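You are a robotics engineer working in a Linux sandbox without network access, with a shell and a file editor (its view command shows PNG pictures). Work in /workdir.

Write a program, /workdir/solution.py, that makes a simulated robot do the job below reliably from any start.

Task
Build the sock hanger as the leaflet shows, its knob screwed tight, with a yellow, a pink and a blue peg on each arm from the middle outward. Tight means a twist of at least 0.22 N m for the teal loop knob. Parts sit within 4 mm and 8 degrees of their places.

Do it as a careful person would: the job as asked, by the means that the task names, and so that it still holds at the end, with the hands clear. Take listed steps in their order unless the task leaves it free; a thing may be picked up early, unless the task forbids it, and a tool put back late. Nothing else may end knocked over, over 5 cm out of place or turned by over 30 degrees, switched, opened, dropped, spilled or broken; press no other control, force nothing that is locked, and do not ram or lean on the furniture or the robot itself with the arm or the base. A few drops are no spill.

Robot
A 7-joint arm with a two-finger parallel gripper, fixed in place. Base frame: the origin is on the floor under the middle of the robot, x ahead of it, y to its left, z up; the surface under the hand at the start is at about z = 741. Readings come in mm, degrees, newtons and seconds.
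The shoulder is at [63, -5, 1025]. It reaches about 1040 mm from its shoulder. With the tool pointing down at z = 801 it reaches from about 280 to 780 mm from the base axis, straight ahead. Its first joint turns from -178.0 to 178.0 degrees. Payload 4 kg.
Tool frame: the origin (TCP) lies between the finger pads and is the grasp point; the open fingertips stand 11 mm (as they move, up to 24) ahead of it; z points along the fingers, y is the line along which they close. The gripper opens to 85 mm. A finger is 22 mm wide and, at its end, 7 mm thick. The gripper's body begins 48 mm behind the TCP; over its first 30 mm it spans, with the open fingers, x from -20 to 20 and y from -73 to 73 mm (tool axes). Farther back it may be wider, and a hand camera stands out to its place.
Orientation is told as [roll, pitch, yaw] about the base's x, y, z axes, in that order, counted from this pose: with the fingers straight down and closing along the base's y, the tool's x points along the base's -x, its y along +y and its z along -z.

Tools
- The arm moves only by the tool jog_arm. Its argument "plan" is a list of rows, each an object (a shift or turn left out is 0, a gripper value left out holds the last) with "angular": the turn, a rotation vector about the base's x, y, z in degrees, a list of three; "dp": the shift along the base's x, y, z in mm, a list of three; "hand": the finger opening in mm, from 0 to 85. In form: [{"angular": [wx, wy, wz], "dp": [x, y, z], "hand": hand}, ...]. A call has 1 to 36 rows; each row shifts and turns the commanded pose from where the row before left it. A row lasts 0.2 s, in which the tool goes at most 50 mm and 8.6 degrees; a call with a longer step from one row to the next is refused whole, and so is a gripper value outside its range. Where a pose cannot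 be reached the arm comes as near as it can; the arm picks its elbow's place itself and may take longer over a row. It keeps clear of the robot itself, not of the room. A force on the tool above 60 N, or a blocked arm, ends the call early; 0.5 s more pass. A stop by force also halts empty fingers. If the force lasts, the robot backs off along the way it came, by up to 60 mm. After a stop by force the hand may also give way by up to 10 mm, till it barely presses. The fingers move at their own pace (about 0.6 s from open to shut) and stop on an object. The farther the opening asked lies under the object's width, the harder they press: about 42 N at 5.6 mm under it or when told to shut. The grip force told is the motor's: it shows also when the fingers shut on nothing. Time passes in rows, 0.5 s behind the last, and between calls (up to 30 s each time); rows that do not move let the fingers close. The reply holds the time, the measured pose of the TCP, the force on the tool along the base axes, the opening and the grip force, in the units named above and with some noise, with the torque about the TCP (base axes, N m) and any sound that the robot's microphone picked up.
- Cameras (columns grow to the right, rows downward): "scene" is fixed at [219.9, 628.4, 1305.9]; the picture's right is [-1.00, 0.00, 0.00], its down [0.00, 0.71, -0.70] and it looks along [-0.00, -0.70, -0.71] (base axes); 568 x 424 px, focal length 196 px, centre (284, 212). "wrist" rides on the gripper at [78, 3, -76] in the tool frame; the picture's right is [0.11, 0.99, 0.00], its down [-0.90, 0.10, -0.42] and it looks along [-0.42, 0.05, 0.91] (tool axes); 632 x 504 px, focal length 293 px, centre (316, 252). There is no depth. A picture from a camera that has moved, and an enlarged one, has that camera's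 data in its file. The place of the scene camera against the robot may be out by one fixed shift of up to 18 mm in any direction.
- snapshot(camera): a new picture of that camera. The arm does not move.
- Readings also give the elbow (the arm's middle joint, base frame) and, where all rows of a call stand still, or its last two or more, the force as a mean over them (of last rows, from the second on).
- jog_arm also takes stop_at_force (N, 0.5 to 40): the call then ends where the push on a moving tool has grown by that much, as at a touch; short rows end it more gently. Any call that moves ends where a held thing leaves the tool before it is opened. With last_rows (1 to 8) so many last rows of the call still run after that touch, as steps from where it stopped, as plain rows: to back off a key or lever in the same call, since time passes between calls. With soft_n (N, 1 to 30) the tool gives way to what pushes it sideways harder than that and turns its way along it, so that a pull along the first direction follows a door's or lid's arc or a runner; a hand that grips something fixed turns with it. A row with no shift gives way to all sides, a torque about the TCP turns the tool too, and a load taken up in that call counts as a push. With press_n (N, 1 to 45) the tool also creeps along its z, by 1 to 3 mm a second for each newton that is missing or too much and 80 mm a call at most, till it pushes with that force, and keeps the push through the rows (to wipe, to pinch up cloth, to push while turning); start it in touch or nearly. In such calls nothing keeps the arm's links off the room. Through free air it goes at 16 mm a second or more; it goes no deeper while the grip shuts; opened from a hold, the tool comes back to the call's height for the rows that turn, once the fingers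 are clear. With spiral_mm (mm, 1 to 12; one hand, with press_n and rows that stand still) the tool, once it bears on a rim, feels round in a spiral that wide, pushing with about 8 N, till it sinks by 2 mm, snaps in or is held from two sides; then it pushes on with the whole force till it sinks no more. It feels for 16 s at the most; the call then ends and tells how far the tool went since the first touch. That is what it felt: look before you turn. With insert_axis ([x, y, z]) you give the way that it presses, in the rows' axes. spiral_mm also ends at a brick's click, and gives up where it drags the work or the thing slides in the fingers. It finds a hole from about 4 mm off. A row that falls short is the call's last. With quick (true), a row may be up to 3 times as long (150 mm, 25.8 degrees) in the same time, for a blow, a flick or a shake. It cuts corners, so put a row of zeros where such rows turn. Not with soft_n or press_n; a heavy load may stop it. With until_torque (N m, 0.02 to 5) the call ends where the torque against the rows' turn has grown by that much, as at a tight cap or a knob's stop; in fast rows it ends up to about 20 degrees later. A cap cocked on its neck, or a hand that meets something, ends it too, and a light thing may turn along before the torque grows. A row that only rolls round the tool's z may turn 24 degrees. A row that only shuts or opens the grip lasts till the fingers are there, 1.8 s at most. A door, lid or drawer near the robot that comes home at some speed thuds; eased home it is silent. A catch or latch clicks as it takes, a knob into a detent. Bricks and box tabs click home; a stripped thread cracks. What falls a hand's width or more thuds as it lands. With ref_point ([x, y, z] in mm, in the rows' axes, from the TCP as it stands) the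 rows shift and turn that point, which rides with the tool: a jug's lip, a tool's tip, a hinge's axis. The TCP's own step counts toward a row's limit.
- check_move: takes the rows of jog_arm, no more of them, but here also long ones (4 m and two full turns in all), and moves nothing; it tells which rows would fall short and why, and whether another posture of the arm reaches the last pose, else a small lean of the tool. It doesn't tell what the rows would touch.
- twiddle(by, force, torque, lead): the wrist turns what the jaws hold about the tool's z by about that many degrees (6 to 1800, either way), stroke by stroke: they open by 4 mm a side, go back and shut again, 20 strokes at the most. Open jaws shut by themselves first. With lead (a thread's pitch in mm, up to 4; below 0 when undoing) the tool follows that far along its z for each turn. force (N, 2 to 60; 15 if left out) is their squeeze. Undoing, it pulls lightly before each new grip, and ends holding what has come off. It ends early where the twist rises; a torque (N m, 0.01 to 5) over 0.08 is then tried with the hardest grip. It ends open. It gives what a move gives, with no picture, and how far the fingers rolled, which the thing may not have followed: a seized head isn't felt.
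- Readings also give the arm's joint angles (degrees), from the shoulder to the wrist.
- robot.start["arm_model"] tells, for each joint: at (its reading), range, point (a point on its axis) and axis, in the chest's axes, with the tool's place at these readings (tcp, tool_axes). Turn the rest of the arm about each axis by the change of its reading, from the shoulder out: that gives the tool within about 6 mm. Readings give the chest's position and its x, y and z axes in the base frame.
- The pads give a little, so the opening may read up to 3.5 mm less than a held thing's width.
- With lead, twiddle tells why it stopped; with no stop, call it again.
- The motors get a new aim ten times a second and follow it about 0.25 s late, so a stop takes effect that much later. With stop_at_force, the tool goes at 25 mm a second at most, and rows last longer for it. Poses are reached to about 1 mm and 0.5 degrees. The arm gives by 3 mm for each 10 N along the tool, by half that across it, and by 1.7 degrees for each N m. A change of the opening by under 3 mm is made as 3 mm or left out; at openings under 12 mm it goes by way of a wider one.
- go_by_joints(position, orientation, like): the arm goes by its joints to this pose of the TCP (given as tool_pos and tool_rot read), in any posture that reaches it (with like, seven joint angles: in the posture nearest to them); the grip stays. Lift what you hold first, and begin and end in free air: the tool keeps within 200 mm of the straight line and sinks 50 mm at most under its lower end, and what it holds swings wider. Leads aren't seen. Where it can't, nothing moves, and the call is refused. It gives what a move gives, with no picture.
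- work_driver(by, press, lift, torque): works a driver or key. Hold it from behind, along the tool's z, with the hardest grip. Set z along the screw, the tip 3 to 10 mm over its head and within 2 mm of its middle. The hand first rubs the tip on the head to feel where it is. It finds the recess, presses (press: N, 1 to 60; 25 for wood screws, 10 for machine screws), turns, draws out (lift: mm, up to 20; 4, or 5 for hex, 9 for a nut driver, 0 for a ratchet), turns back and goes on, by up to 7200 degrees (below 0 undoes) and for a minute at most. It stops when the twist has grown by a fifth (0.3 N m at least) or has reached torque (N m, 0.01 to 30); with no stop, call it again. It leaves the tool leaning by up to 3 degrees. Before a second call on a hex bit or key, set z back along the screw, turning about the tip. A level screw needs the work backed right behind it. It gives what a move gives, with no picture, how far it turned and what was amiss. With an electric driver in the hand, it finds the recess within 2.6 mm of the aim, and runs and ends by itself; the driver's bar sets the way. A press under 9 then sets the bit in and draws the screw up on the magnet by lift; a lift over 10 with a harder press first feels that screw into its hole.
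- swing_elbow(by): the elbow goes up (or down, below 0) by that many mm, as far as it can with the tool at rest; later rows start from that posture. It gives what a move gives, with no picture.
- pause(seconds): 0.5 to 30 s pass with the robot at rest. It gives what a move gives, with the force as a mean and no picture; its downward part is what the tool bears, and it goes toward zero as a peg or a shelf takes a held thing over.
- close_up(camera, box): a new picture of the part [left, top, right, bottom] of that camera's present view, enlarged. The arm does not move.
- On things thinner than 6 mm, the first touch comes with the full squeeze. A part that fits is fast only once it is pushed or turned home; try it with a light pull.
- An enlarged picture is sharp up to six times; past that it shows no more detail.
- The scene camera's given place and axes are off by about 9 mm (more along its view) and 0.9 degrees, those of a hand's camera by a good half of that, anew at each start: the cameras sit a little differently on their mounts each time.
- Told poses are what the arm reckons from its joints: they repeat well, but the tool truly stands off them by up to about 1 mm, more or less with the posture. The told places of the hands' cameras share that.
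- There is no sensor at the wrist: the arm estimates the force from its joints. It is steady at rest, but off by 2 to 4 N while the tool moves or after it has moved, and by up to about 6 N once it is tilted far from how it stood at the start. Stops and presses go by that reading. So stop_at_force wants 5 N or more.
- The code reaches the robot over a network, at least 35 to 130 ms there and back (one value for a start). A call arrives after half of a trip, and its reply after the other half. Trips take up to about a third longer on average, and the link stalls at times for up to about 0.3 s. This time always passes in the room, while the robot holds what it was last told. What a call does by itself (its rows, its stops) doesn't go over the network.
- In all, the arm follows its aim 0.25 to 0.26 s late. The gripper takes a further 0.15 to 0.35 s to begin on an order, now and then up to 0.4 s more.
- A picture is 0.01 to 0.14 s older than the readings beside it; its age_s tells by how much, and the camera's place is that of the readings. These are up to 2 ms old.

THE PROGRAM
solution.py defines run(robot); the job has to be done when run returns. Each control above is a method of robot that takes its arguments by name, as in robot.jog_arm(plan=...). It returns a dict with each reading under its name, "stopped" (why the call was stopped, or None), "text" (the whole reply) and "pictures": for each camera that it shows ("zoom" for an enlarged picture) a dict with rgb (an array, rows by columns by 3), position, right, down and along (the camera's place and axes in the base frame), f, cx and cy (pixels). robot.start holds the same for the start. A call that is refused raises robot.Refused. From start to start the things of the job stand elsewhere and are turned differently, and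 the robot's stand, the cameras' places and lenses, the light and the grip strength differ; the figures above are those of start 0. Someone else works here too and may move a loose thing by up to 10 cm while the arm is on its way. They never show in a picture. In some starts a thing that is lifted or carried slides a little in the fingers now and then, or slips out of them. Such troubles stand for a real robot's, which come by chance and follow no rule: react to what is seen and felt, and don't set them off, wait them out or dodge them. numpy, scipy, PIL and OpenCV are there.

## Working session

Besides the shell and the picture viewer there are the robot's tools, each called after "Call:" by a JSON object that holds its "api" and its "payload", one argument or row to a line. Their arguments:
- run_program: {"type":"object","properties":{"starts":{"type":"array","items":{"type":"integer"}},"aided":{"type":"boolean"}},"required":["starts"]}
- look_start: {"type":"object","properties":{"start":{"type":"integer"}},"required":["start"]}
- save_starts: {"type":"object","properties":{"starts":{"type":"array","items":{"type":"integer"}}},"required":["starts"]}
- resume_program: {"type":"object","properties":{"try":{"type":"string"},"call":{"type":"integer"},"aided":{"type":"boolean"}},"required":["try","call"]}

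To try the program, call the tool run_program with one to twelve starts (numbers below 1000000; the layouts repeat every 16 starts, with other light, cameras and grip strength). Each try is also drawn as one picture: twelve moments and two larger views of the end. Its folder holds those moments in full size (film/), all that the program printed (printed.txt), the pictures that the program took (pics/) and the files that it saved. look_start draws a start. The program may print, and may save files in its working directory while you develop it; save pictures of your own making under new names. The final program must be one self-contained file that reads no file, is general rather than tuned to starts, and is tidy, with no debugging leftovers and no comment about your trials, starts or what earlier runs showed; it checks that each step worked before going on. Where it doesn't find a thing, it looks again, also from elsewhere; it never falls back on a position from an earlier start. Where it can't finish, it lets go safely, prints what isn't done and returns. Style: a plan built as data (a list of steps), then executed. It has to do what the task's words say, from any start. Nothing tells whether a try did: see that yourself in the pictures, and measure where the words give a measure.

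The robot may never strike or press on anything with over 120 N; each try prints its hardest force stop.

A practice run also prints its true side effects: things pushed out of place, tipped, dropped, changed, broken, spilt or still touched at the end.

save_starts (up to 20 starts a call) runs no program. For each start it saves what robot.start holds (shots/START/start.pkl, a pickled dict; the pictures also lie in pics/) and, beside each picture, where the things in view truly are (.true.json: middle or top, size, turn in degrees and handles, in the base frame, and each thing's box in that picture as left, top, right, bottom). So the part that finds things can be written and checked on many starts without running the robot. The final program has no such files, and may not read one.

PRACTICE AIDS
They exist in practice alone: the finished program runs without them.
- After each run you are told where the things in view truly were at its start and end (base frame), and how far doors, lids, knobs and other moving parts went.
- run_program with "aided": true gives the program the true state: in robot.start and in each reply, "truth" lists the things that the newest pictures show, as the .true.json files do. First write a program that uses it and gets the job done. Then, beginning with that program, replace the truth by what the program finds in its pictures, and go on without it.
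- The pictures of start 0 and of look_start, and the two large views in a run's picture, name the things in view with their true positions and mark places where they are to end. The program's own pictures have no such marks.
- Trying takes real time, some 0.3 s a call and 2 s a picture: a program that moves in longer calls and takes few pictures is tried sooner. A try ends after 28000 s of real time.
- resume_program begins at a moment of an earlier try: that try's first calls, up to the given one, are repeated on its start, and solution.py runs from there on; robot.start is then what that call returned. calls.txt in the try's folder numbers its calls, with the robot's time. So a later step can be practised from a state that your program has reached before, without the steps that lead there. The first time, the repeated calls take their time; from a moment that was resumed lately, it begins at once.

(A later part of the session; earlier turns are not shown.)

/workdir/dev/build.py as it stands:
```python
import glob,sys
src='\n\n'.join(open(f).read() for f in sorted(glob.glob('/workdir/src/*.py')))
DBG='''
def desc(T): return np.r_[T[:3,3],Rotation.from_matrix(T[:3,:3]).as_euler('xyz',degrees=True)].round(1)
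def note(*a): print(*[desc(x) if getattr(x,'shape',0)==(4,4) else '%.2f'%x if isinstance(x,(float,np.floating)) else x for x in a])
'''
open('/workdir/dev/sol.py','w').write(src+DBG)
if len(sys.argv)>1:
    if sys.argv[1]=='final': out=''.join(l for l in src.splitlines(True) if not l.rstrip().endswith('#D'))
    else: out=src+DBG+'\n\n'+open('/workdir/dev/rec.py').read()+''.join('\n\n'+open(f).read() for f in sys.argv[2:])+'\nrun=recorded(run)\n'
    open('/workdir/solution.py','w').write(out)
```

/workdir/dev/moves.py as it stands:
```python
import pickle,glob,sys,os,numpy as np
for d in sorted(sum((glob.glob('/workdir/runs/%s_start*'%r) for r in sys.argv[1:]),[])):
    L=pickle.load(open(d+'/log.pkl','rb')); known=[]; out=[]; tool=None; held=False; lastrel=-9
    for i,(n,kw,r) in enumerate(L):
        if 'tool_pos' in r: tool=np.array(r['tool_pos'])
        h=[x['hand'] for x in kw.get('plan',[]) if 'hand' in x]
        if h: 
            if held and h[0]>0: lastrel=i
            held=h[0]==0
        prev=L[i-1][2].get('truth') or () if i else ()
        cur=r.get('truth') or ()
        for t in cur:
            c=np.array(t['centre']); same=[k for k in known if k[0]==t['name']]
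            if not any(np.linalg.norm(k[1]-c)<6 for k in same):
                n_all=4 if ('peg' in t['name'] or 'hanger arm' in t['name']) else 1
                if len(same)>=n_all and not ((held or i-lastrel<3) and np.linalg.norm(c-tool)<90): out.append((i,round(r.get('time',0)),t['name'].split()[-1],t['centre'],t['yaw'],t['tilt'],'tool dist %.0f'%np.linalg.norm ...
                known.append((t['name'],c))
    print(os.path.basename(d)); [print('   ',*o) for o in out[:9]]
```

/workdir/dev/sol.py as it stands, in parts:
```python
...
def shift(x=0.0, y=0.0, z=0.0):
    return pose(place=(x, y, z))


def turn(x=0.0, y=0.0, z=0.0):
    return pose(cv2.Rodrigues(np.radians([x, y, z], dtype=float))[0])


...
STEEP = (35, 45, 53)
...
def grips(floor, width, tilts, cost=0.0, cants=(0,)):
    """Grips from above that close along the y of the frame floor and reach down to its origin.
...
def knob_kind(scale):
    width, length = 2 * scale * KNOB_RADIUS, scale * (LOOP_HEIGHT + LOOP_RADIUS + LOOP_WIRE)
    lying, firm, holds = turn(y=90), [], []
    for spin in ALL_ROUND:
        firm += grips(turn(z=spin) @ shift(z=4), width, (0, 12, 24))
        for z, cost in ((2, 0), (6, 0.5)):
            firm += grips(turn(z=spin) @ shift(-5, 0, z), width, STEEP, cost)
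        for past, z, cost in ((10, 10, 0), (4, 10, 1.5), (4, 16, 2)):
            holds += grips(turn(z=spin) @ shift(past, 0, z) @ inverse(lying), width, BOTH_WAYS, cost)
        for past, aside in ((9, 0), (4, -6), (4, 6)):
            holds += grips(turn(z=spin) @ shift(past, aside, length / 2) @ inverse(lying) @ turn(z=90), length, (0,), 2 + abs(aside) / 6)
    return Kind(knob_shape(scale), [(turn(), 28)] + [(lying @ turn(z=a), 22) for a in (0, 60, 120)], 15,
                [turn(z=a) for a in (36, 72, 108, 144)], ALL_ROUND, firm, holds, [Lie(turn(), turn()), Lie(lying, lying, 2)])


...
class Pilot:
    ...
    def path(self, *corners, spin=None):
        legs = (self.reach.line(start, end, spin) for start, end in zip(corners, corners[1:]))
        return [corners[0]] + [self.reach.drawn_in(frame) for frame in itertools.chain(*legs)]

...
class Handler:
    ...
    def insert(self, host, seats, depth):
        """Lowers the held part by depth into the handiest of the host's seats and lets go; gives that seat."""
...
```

View /tmp/m_k.png

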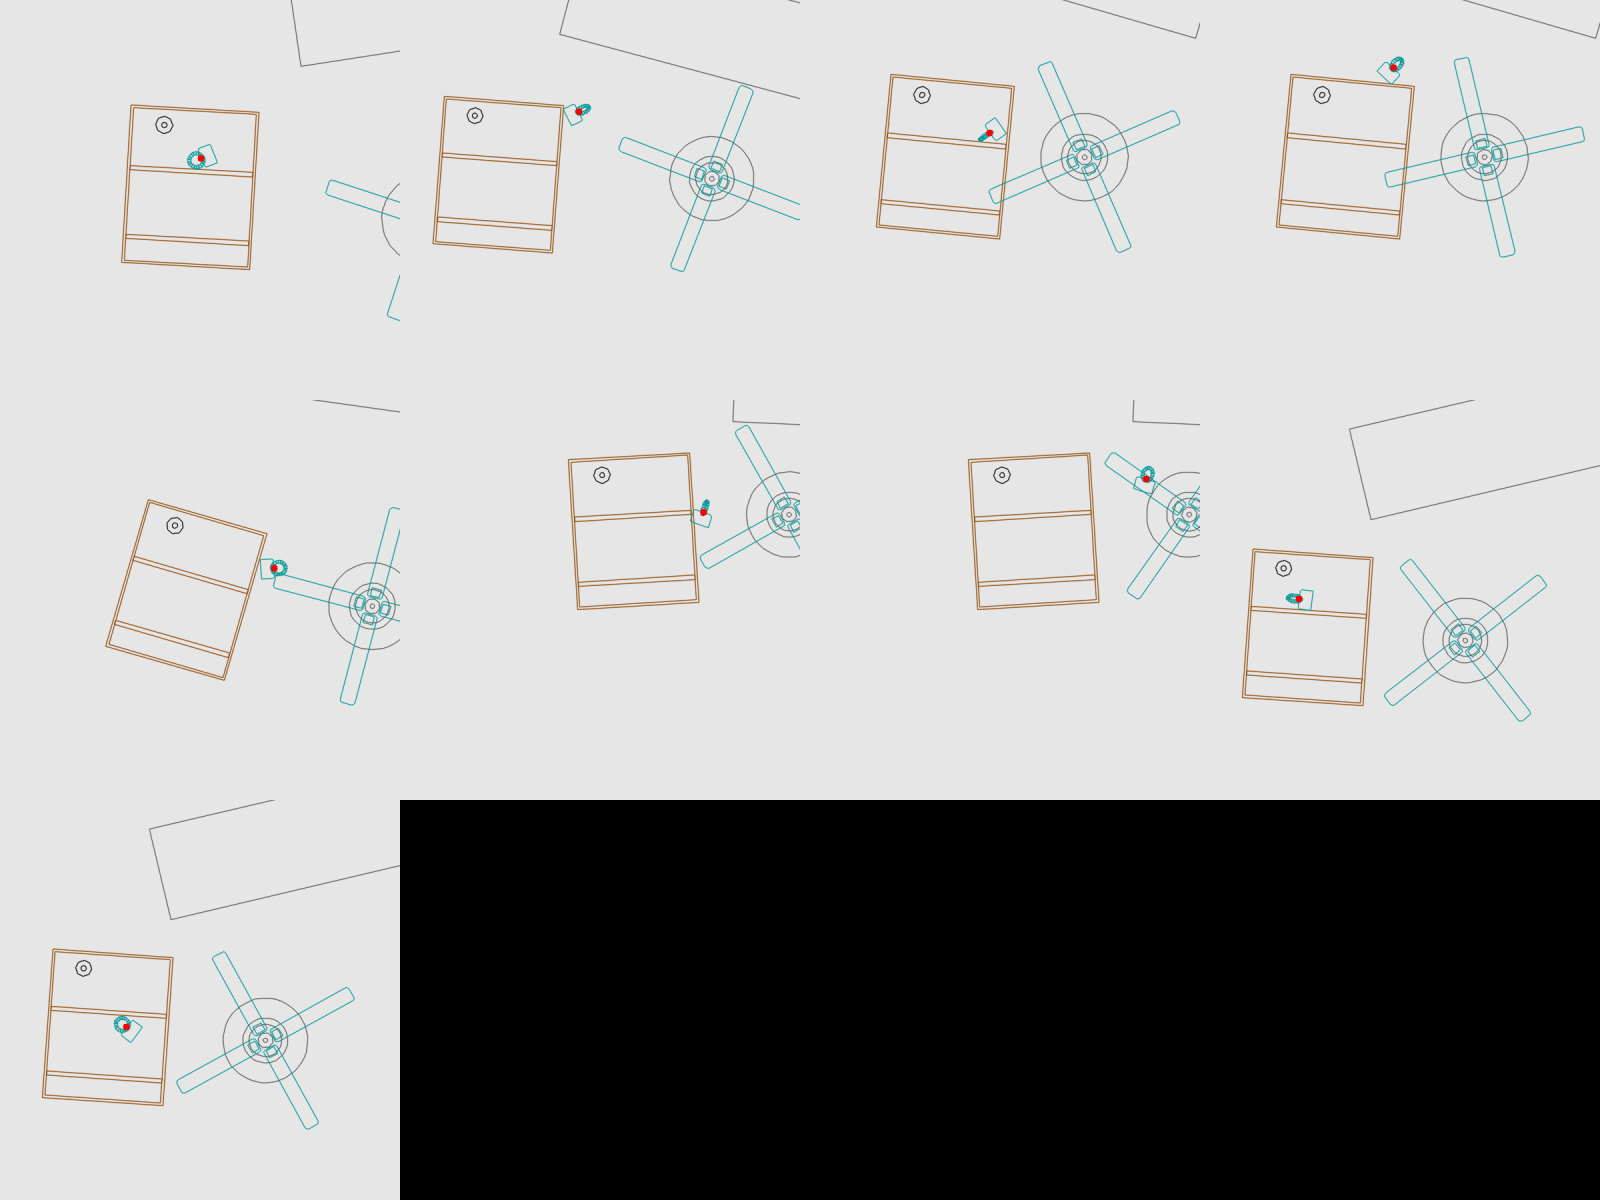

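View /tmp/m_K.png

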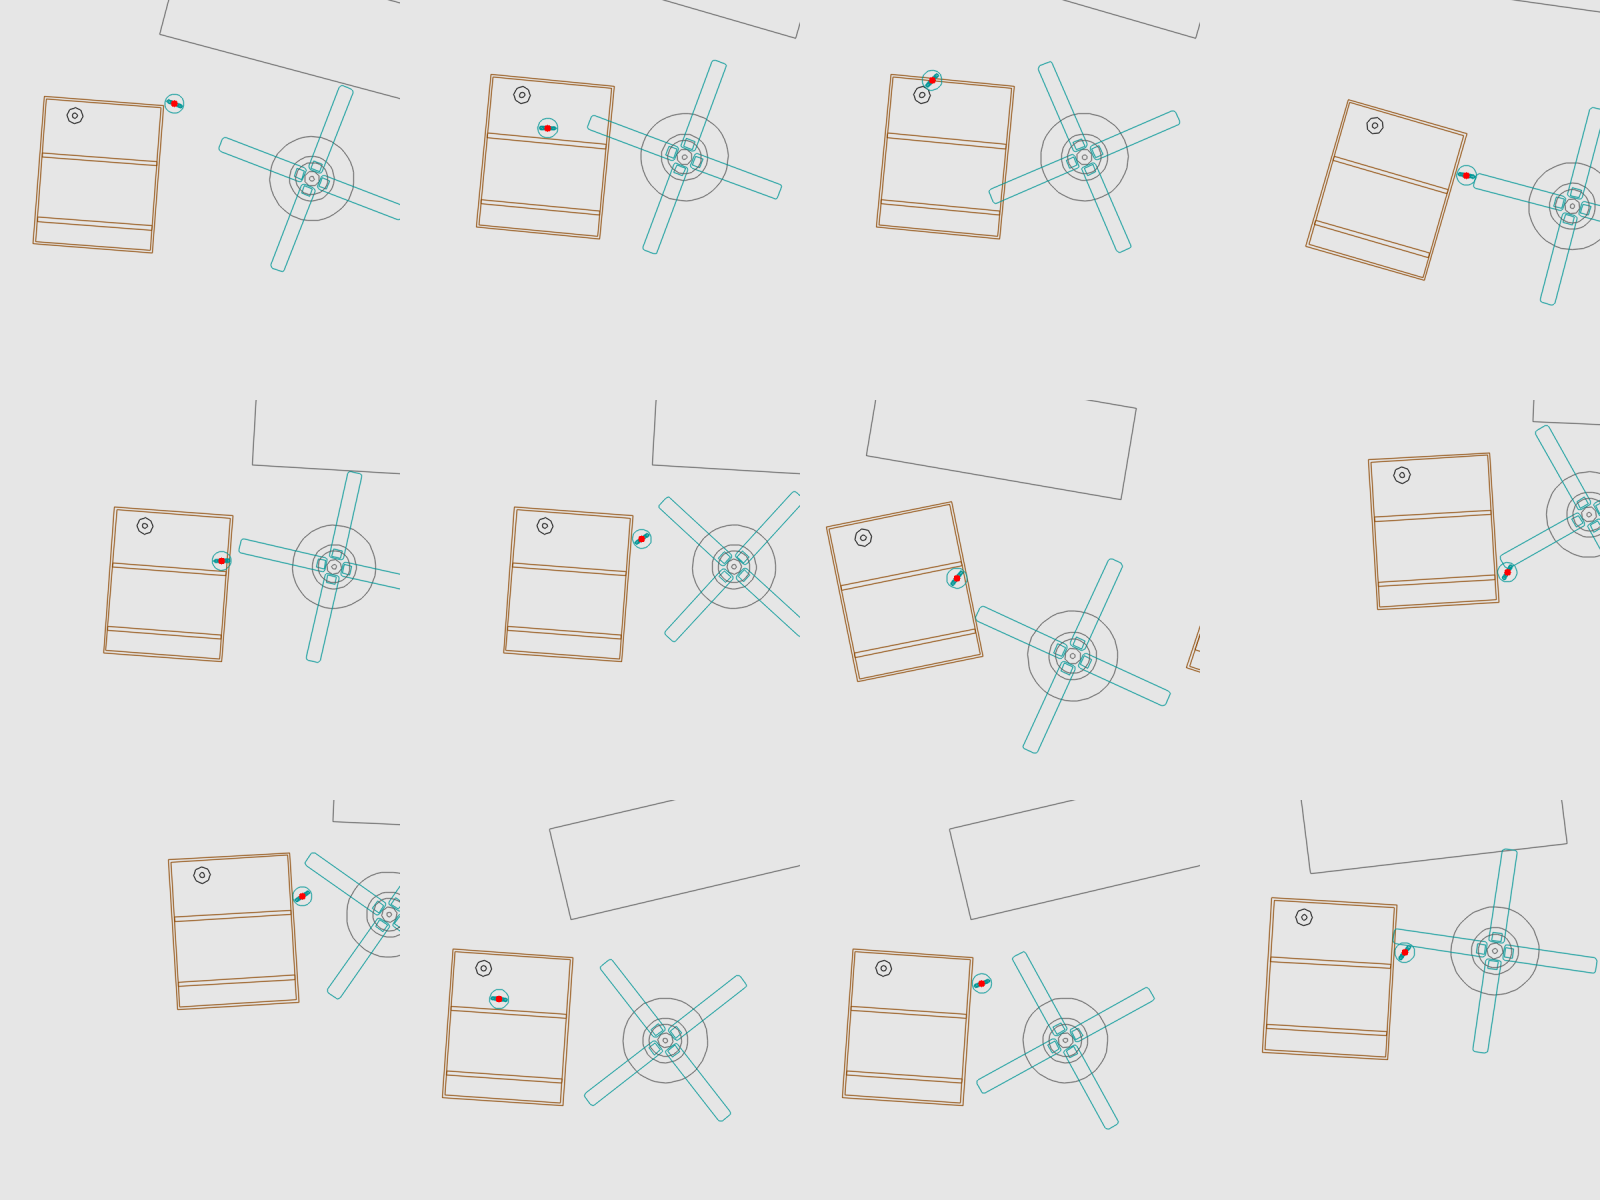

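```bash
cd /workdir && for r in 016 019 020; do python3 dev/moves.py $r; done 2>&1 | cut -c1-200
```

```text
016_start0
    210 479 knob [478.0, 185.0, 945.0] -176.0 0 tool dist 4
    403 842 peg [463.0, 256.0, 898.0] 102.0 1 tool dist 107
016_start1
    49 112 arm [547.0, 497.0, 778.0] 1.0 0 tool dist 92
    309 625 knob [524.0, 89.0, 962.0] -131.0 0 tool dist 5
    312 794 knob [524.0, 89.0, 956.0] -135.0 0 tool dist 4
    352 844 arm [588.0, 157.0, 906.0] 47.0 0 tool dist 109
016_start4
016_start6
    246 618 knob [378.0, 140.0, 930.0] -116.0 0 tool dist 5
019_start10
019_start11
    185 336 arm [556.0, 349.0, 897.0] 2.0 2 tool dist 105
019_start12
019_start13
    226 566 knob [618.0, 322.0, 947.0] 84.0 0 tool dist 6
    384 818 arm [638.0, 408.0, 900.0] 78.0 0 tool dist 129
    388 823 peg [635.0, 390.0, 899.0] 77.0 1 tool dist 114
    391 827 peg [700.0, 455.0, 754.0] 50.0 89 tool dist 250
019_start14
    76 166 arm [459.0, 570.0, 792.0] -12.0 180 tool dist 71
    116 236 arm [547.0, 285.0, 768.0] -53.0 171 tool dist 158
    172 330 arm [608.0, 404.0, 757.0] -53.0 178 tool dist 207
019_start15
    268 667 knob [637.0, 309.0, 945.0] -65.0 0 tool dist 5
    288 695 arm [561.0, 256.0, 896.0] -145.0 0 tool dist 107
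    291 698 arm [713.0, 361.0, 896.0] 34.0 0 tool dist 107
    291 698 arm [689.0, 233.0, 896.0] -56.0 0 tool dist 107
    291 698 arm [584.0, 384.0, 896.0] 125.0 0 tool dist 107
    309 721 arm [559.0, 262.0, 896.0] -149.0 0 tool dist 106
    311 723 arm [589.0, 388.0, 896.0] 122.0 0 tool dist 107
    316 730 arm [717.0, 356.0, 896.0] 30.0 0 tool dist 107
    318 733 arm [684.0, 229.0, 896.0] -60.0 0 tool dist 107
019_start2
    113 223 arm [639.0, 390.0, 763.0] -112.0 90 tool dist 164
    148 295 arm [563.0, 571.0, 768.0] 61.0 180 tool dist 125
    193 397 arm [557.0, 779.0, 763.0] 8.0 139 tool dist 297
    194 399 arm [556.0, 788.0, 754.0] -6.0 90 tool dist 309
019_start3
    292 677 knob [571.0, 193.0, 947.0] -93.0 0 tool dist 6
019_start5
019_start7
    198 455 arm [398.0, 548.0, 769.0] 4.0 0 tool dist 104
    198 455 arm [401.0, 526.0, 824.0] 74.0 88 tool dist 53
    331 762 arm [394.0, 619.0, 763.0] 12.0 149 tool dist 116
    331 762 arm [401.0, 537.0, 824.0] 82.0 87 tool dist 33
    333 764 arm [393.0, 619.0, 756.0] 6.0 180 tool dist 273
019_start8
    79 171 arm [528.0, 520.0, 781.0] -5.0 0 tool dist 90
    311 657 knob [514.0, 283.0, 959.0] -103.0 0 tool dist 4
019_start9
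    204 373 arm [634.0, 158.0, 884.0] -15.0 2 tool dist 98
    246 601 knob [546.0, 180.0, 934.0] 119.0 0 tool dist 11
020_start0
    259 580 knob [478.0, 185.0, 945.0] -173.0 0 tool dist 4
    284 667 arm [462.0, 274.0, 895.0] 100.0 0 tool dist 104
    286 669 arm [389.0, 169.0, 895.0] -170.0 0 tool dist 105
    286 669 arm [494.0, 96.0, 895.0] -80.0 0 tool dist 105
    286 669 arm [567.0, 201.0, 895.0] 10.0 0 tool dist 104
    300 686 arm [468.0, 275.0, 895.0] 96.0 0 tool dist 104
    301 687 arm [488.0, 95.0, 895.0] -84.0 0 tool dist 105
    305 692 arm [388.0, 175.0, 895.0] -174.0 0 tool dist 105
    305 692 arm [568.0, 195.0, 895.0] 6.0 0 tool dist 105
020_start1
    105 205 arm [542.0, 516.0, 802.0] -16.0 180 tool dist 99
    184 366 arm [579.0, 164.0, 902.0] 53.0 4 tool dist 317
    187 373 arm [446.0, 146.0, 904.0] 143.0 2 tool dist 396
020_start10
020_start11
    217 426 knob [654.0, 562.0, 767.0] -168.0 90 tool dist 69
    218 0 knob [628.0, 603.0, 766.0] -137.0 128 tool dist 86
    219 429 knob [628.0, 615.0, 767.0] -162.0 90 tool dist 260
020_start12
    228 468 arm [640.0, 463.0, 775.0] 0.0 0 tool dist 100
    404 940 knob [699.0, 152.0, 945.0] 73.0 0 tool dist 6
    501 1126 stand [693.0, 157.0, 841.0] -98.0 0 tool dist 123
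    501 1126 arm [765.0, 210.0, 896.0] 37.0 0 tool dist 119
    501 1126 arm [746.0, 85.0, 896.0] -53.0 0 tool dist 162
    502 1127 arm [621.0, 102.0, 896.0] -143.0 0 tool dist 125
    507 1133 peg [582.0, 258.0, 750.0] 179.0 89 tool dist 214
    620 1309 arm [771.0, 194.0, 896.0] 30.0 0 tool dist 120
    620 1309 arm [647.0, 225.0, 896.0] 122.0 0 tool dist 161
020_start13
    284 612 knob [618.0, 322.0, 950.0] 81.0 0 tool dist 5
020_start14
    12 20 stand [462.0, 403.0, 835.0] 87.0 0 tool dist 217
020_start2
    267 664 knob [590.0, 281.0, 939.0] 50.0 0 tool dist 8
    290 694 arm [549.0, 203.0, 892.0] -117.0 0 tool dist 104
    290 694 arm [668.0, 242.0, 891.0] -27.0 0 tool dist 104
    290 694 arm [629.0, 361.0, 892.0] 63.0 0 tool dist 104
    290 694 arm [510.0, 322.0, 892.0] 153.0 0 tool dist 105
    292 696 arm [668.0, 234.0, 892.0] -31.0 0 tool dist 103
    292 696 arm [637.0, 355.0, 892.0] 59.0 0 tool dist 104
    292 696 arm [516.0, 325.0, 892.0] 149.0 0 tool dist 105
    293 697 arm [542.0, 205.0, 892.0] -123.0 0 tool dist 104
020_start4
    278 673 knob [628.0, 326.0, 954.0] -23.0 0 tool dist 4
020_start5
    154 282 arm [528.0, 634.0, 773.0] 153.0 170 tool dist 265
020_start6
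    82 189 arm [347.0, 307.0, 749.0] -30.0 179 tool dist 109
    338 761 knob [379.0, 140.0, 931.0] -67.0 0 tool dist 6
020_start7
    237 520 knob [439.0, 231.0, 942.0] -83.0 0 tool dist 5
    280 635 arm [524.0, 267.0, 892.0] 23.0 0 tool dist 106
    280 635 arm [404.0, 315.0, 892.0] 114.0 0 tool dist 106
```

```bash
cd /workdir && python3 - <<'E'
import sys; sys.path.insert(0,'dev'); from ed import *
sub(15,"""        for past, z, cost in ((10, 10, 0)""","""        holds += grips(turn(z=spin) @ shift(-5, 0, 10), width, (*STEEP, 62), 2)
        for past, z, cost in ((10, 10, 0)""")
sub(15,"((9, 0), (4, -6), (4, 6))","((9, 0), (4, 0), (4, -6), (4, 6))")
E
python3 dev/build.py && time (timeout 560 python3 dev/t49.py k 3 > /tmp/a.txt & (timeout 270 python3 dev/t49.py K 2) > /tmp/b.txt; wait; cat /tmp/a.txt /tmp/b.txt); python3 dev/build.py dev; cp -r src /tmp/src_021
```

```text
1 1 [ 633.  444.  774.   90.   -8. -158.] False
2 0 [693. 521. 758.  90. -61.  27.] False
4 1 [ 679.  466.  776.   90.  -82. -146.] False
4 2 [760. 493. 766.  90. -53.  47.] False
9 0 [606. 365. 748.  90. -22.   5.] False
12 0 [682. 301. 772.  90. -77.  71.] False
12 1 [737. 229. 762.  90. -43.  73.] False
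14 0 [555. 614. 766.  90.  63. 173.] False
14 1 [498. 573. 766.  90. -14. 143.] False
k 9 of 48
4 0 [675. 554. 760.   0.   0.  89.] False
4 1 [755. 580. 760.   0.   0. -43.] False
9 0 [597. 356. 732.   0.   0.  79.] False
10 0 [621. 430. 751.   0.   0.  91.] False
11 1 [592. 538. 751.   0.   0. -38.] False
12 0 [602. 288. 746.   0.   0. -29.] False
12 1 [728. 296. 746.   0.   0. 123.] False
14 0 [557. 635. 751.   0.   0.  83.] False
14 1 [583. 497. 741.   0.   0. 112.] False
15 1 [635. 459. 739.   0.   0. -37.] False
K 10 of 32
real	2m3.537s
user	2m39.570s
sys	0m0.428s
```

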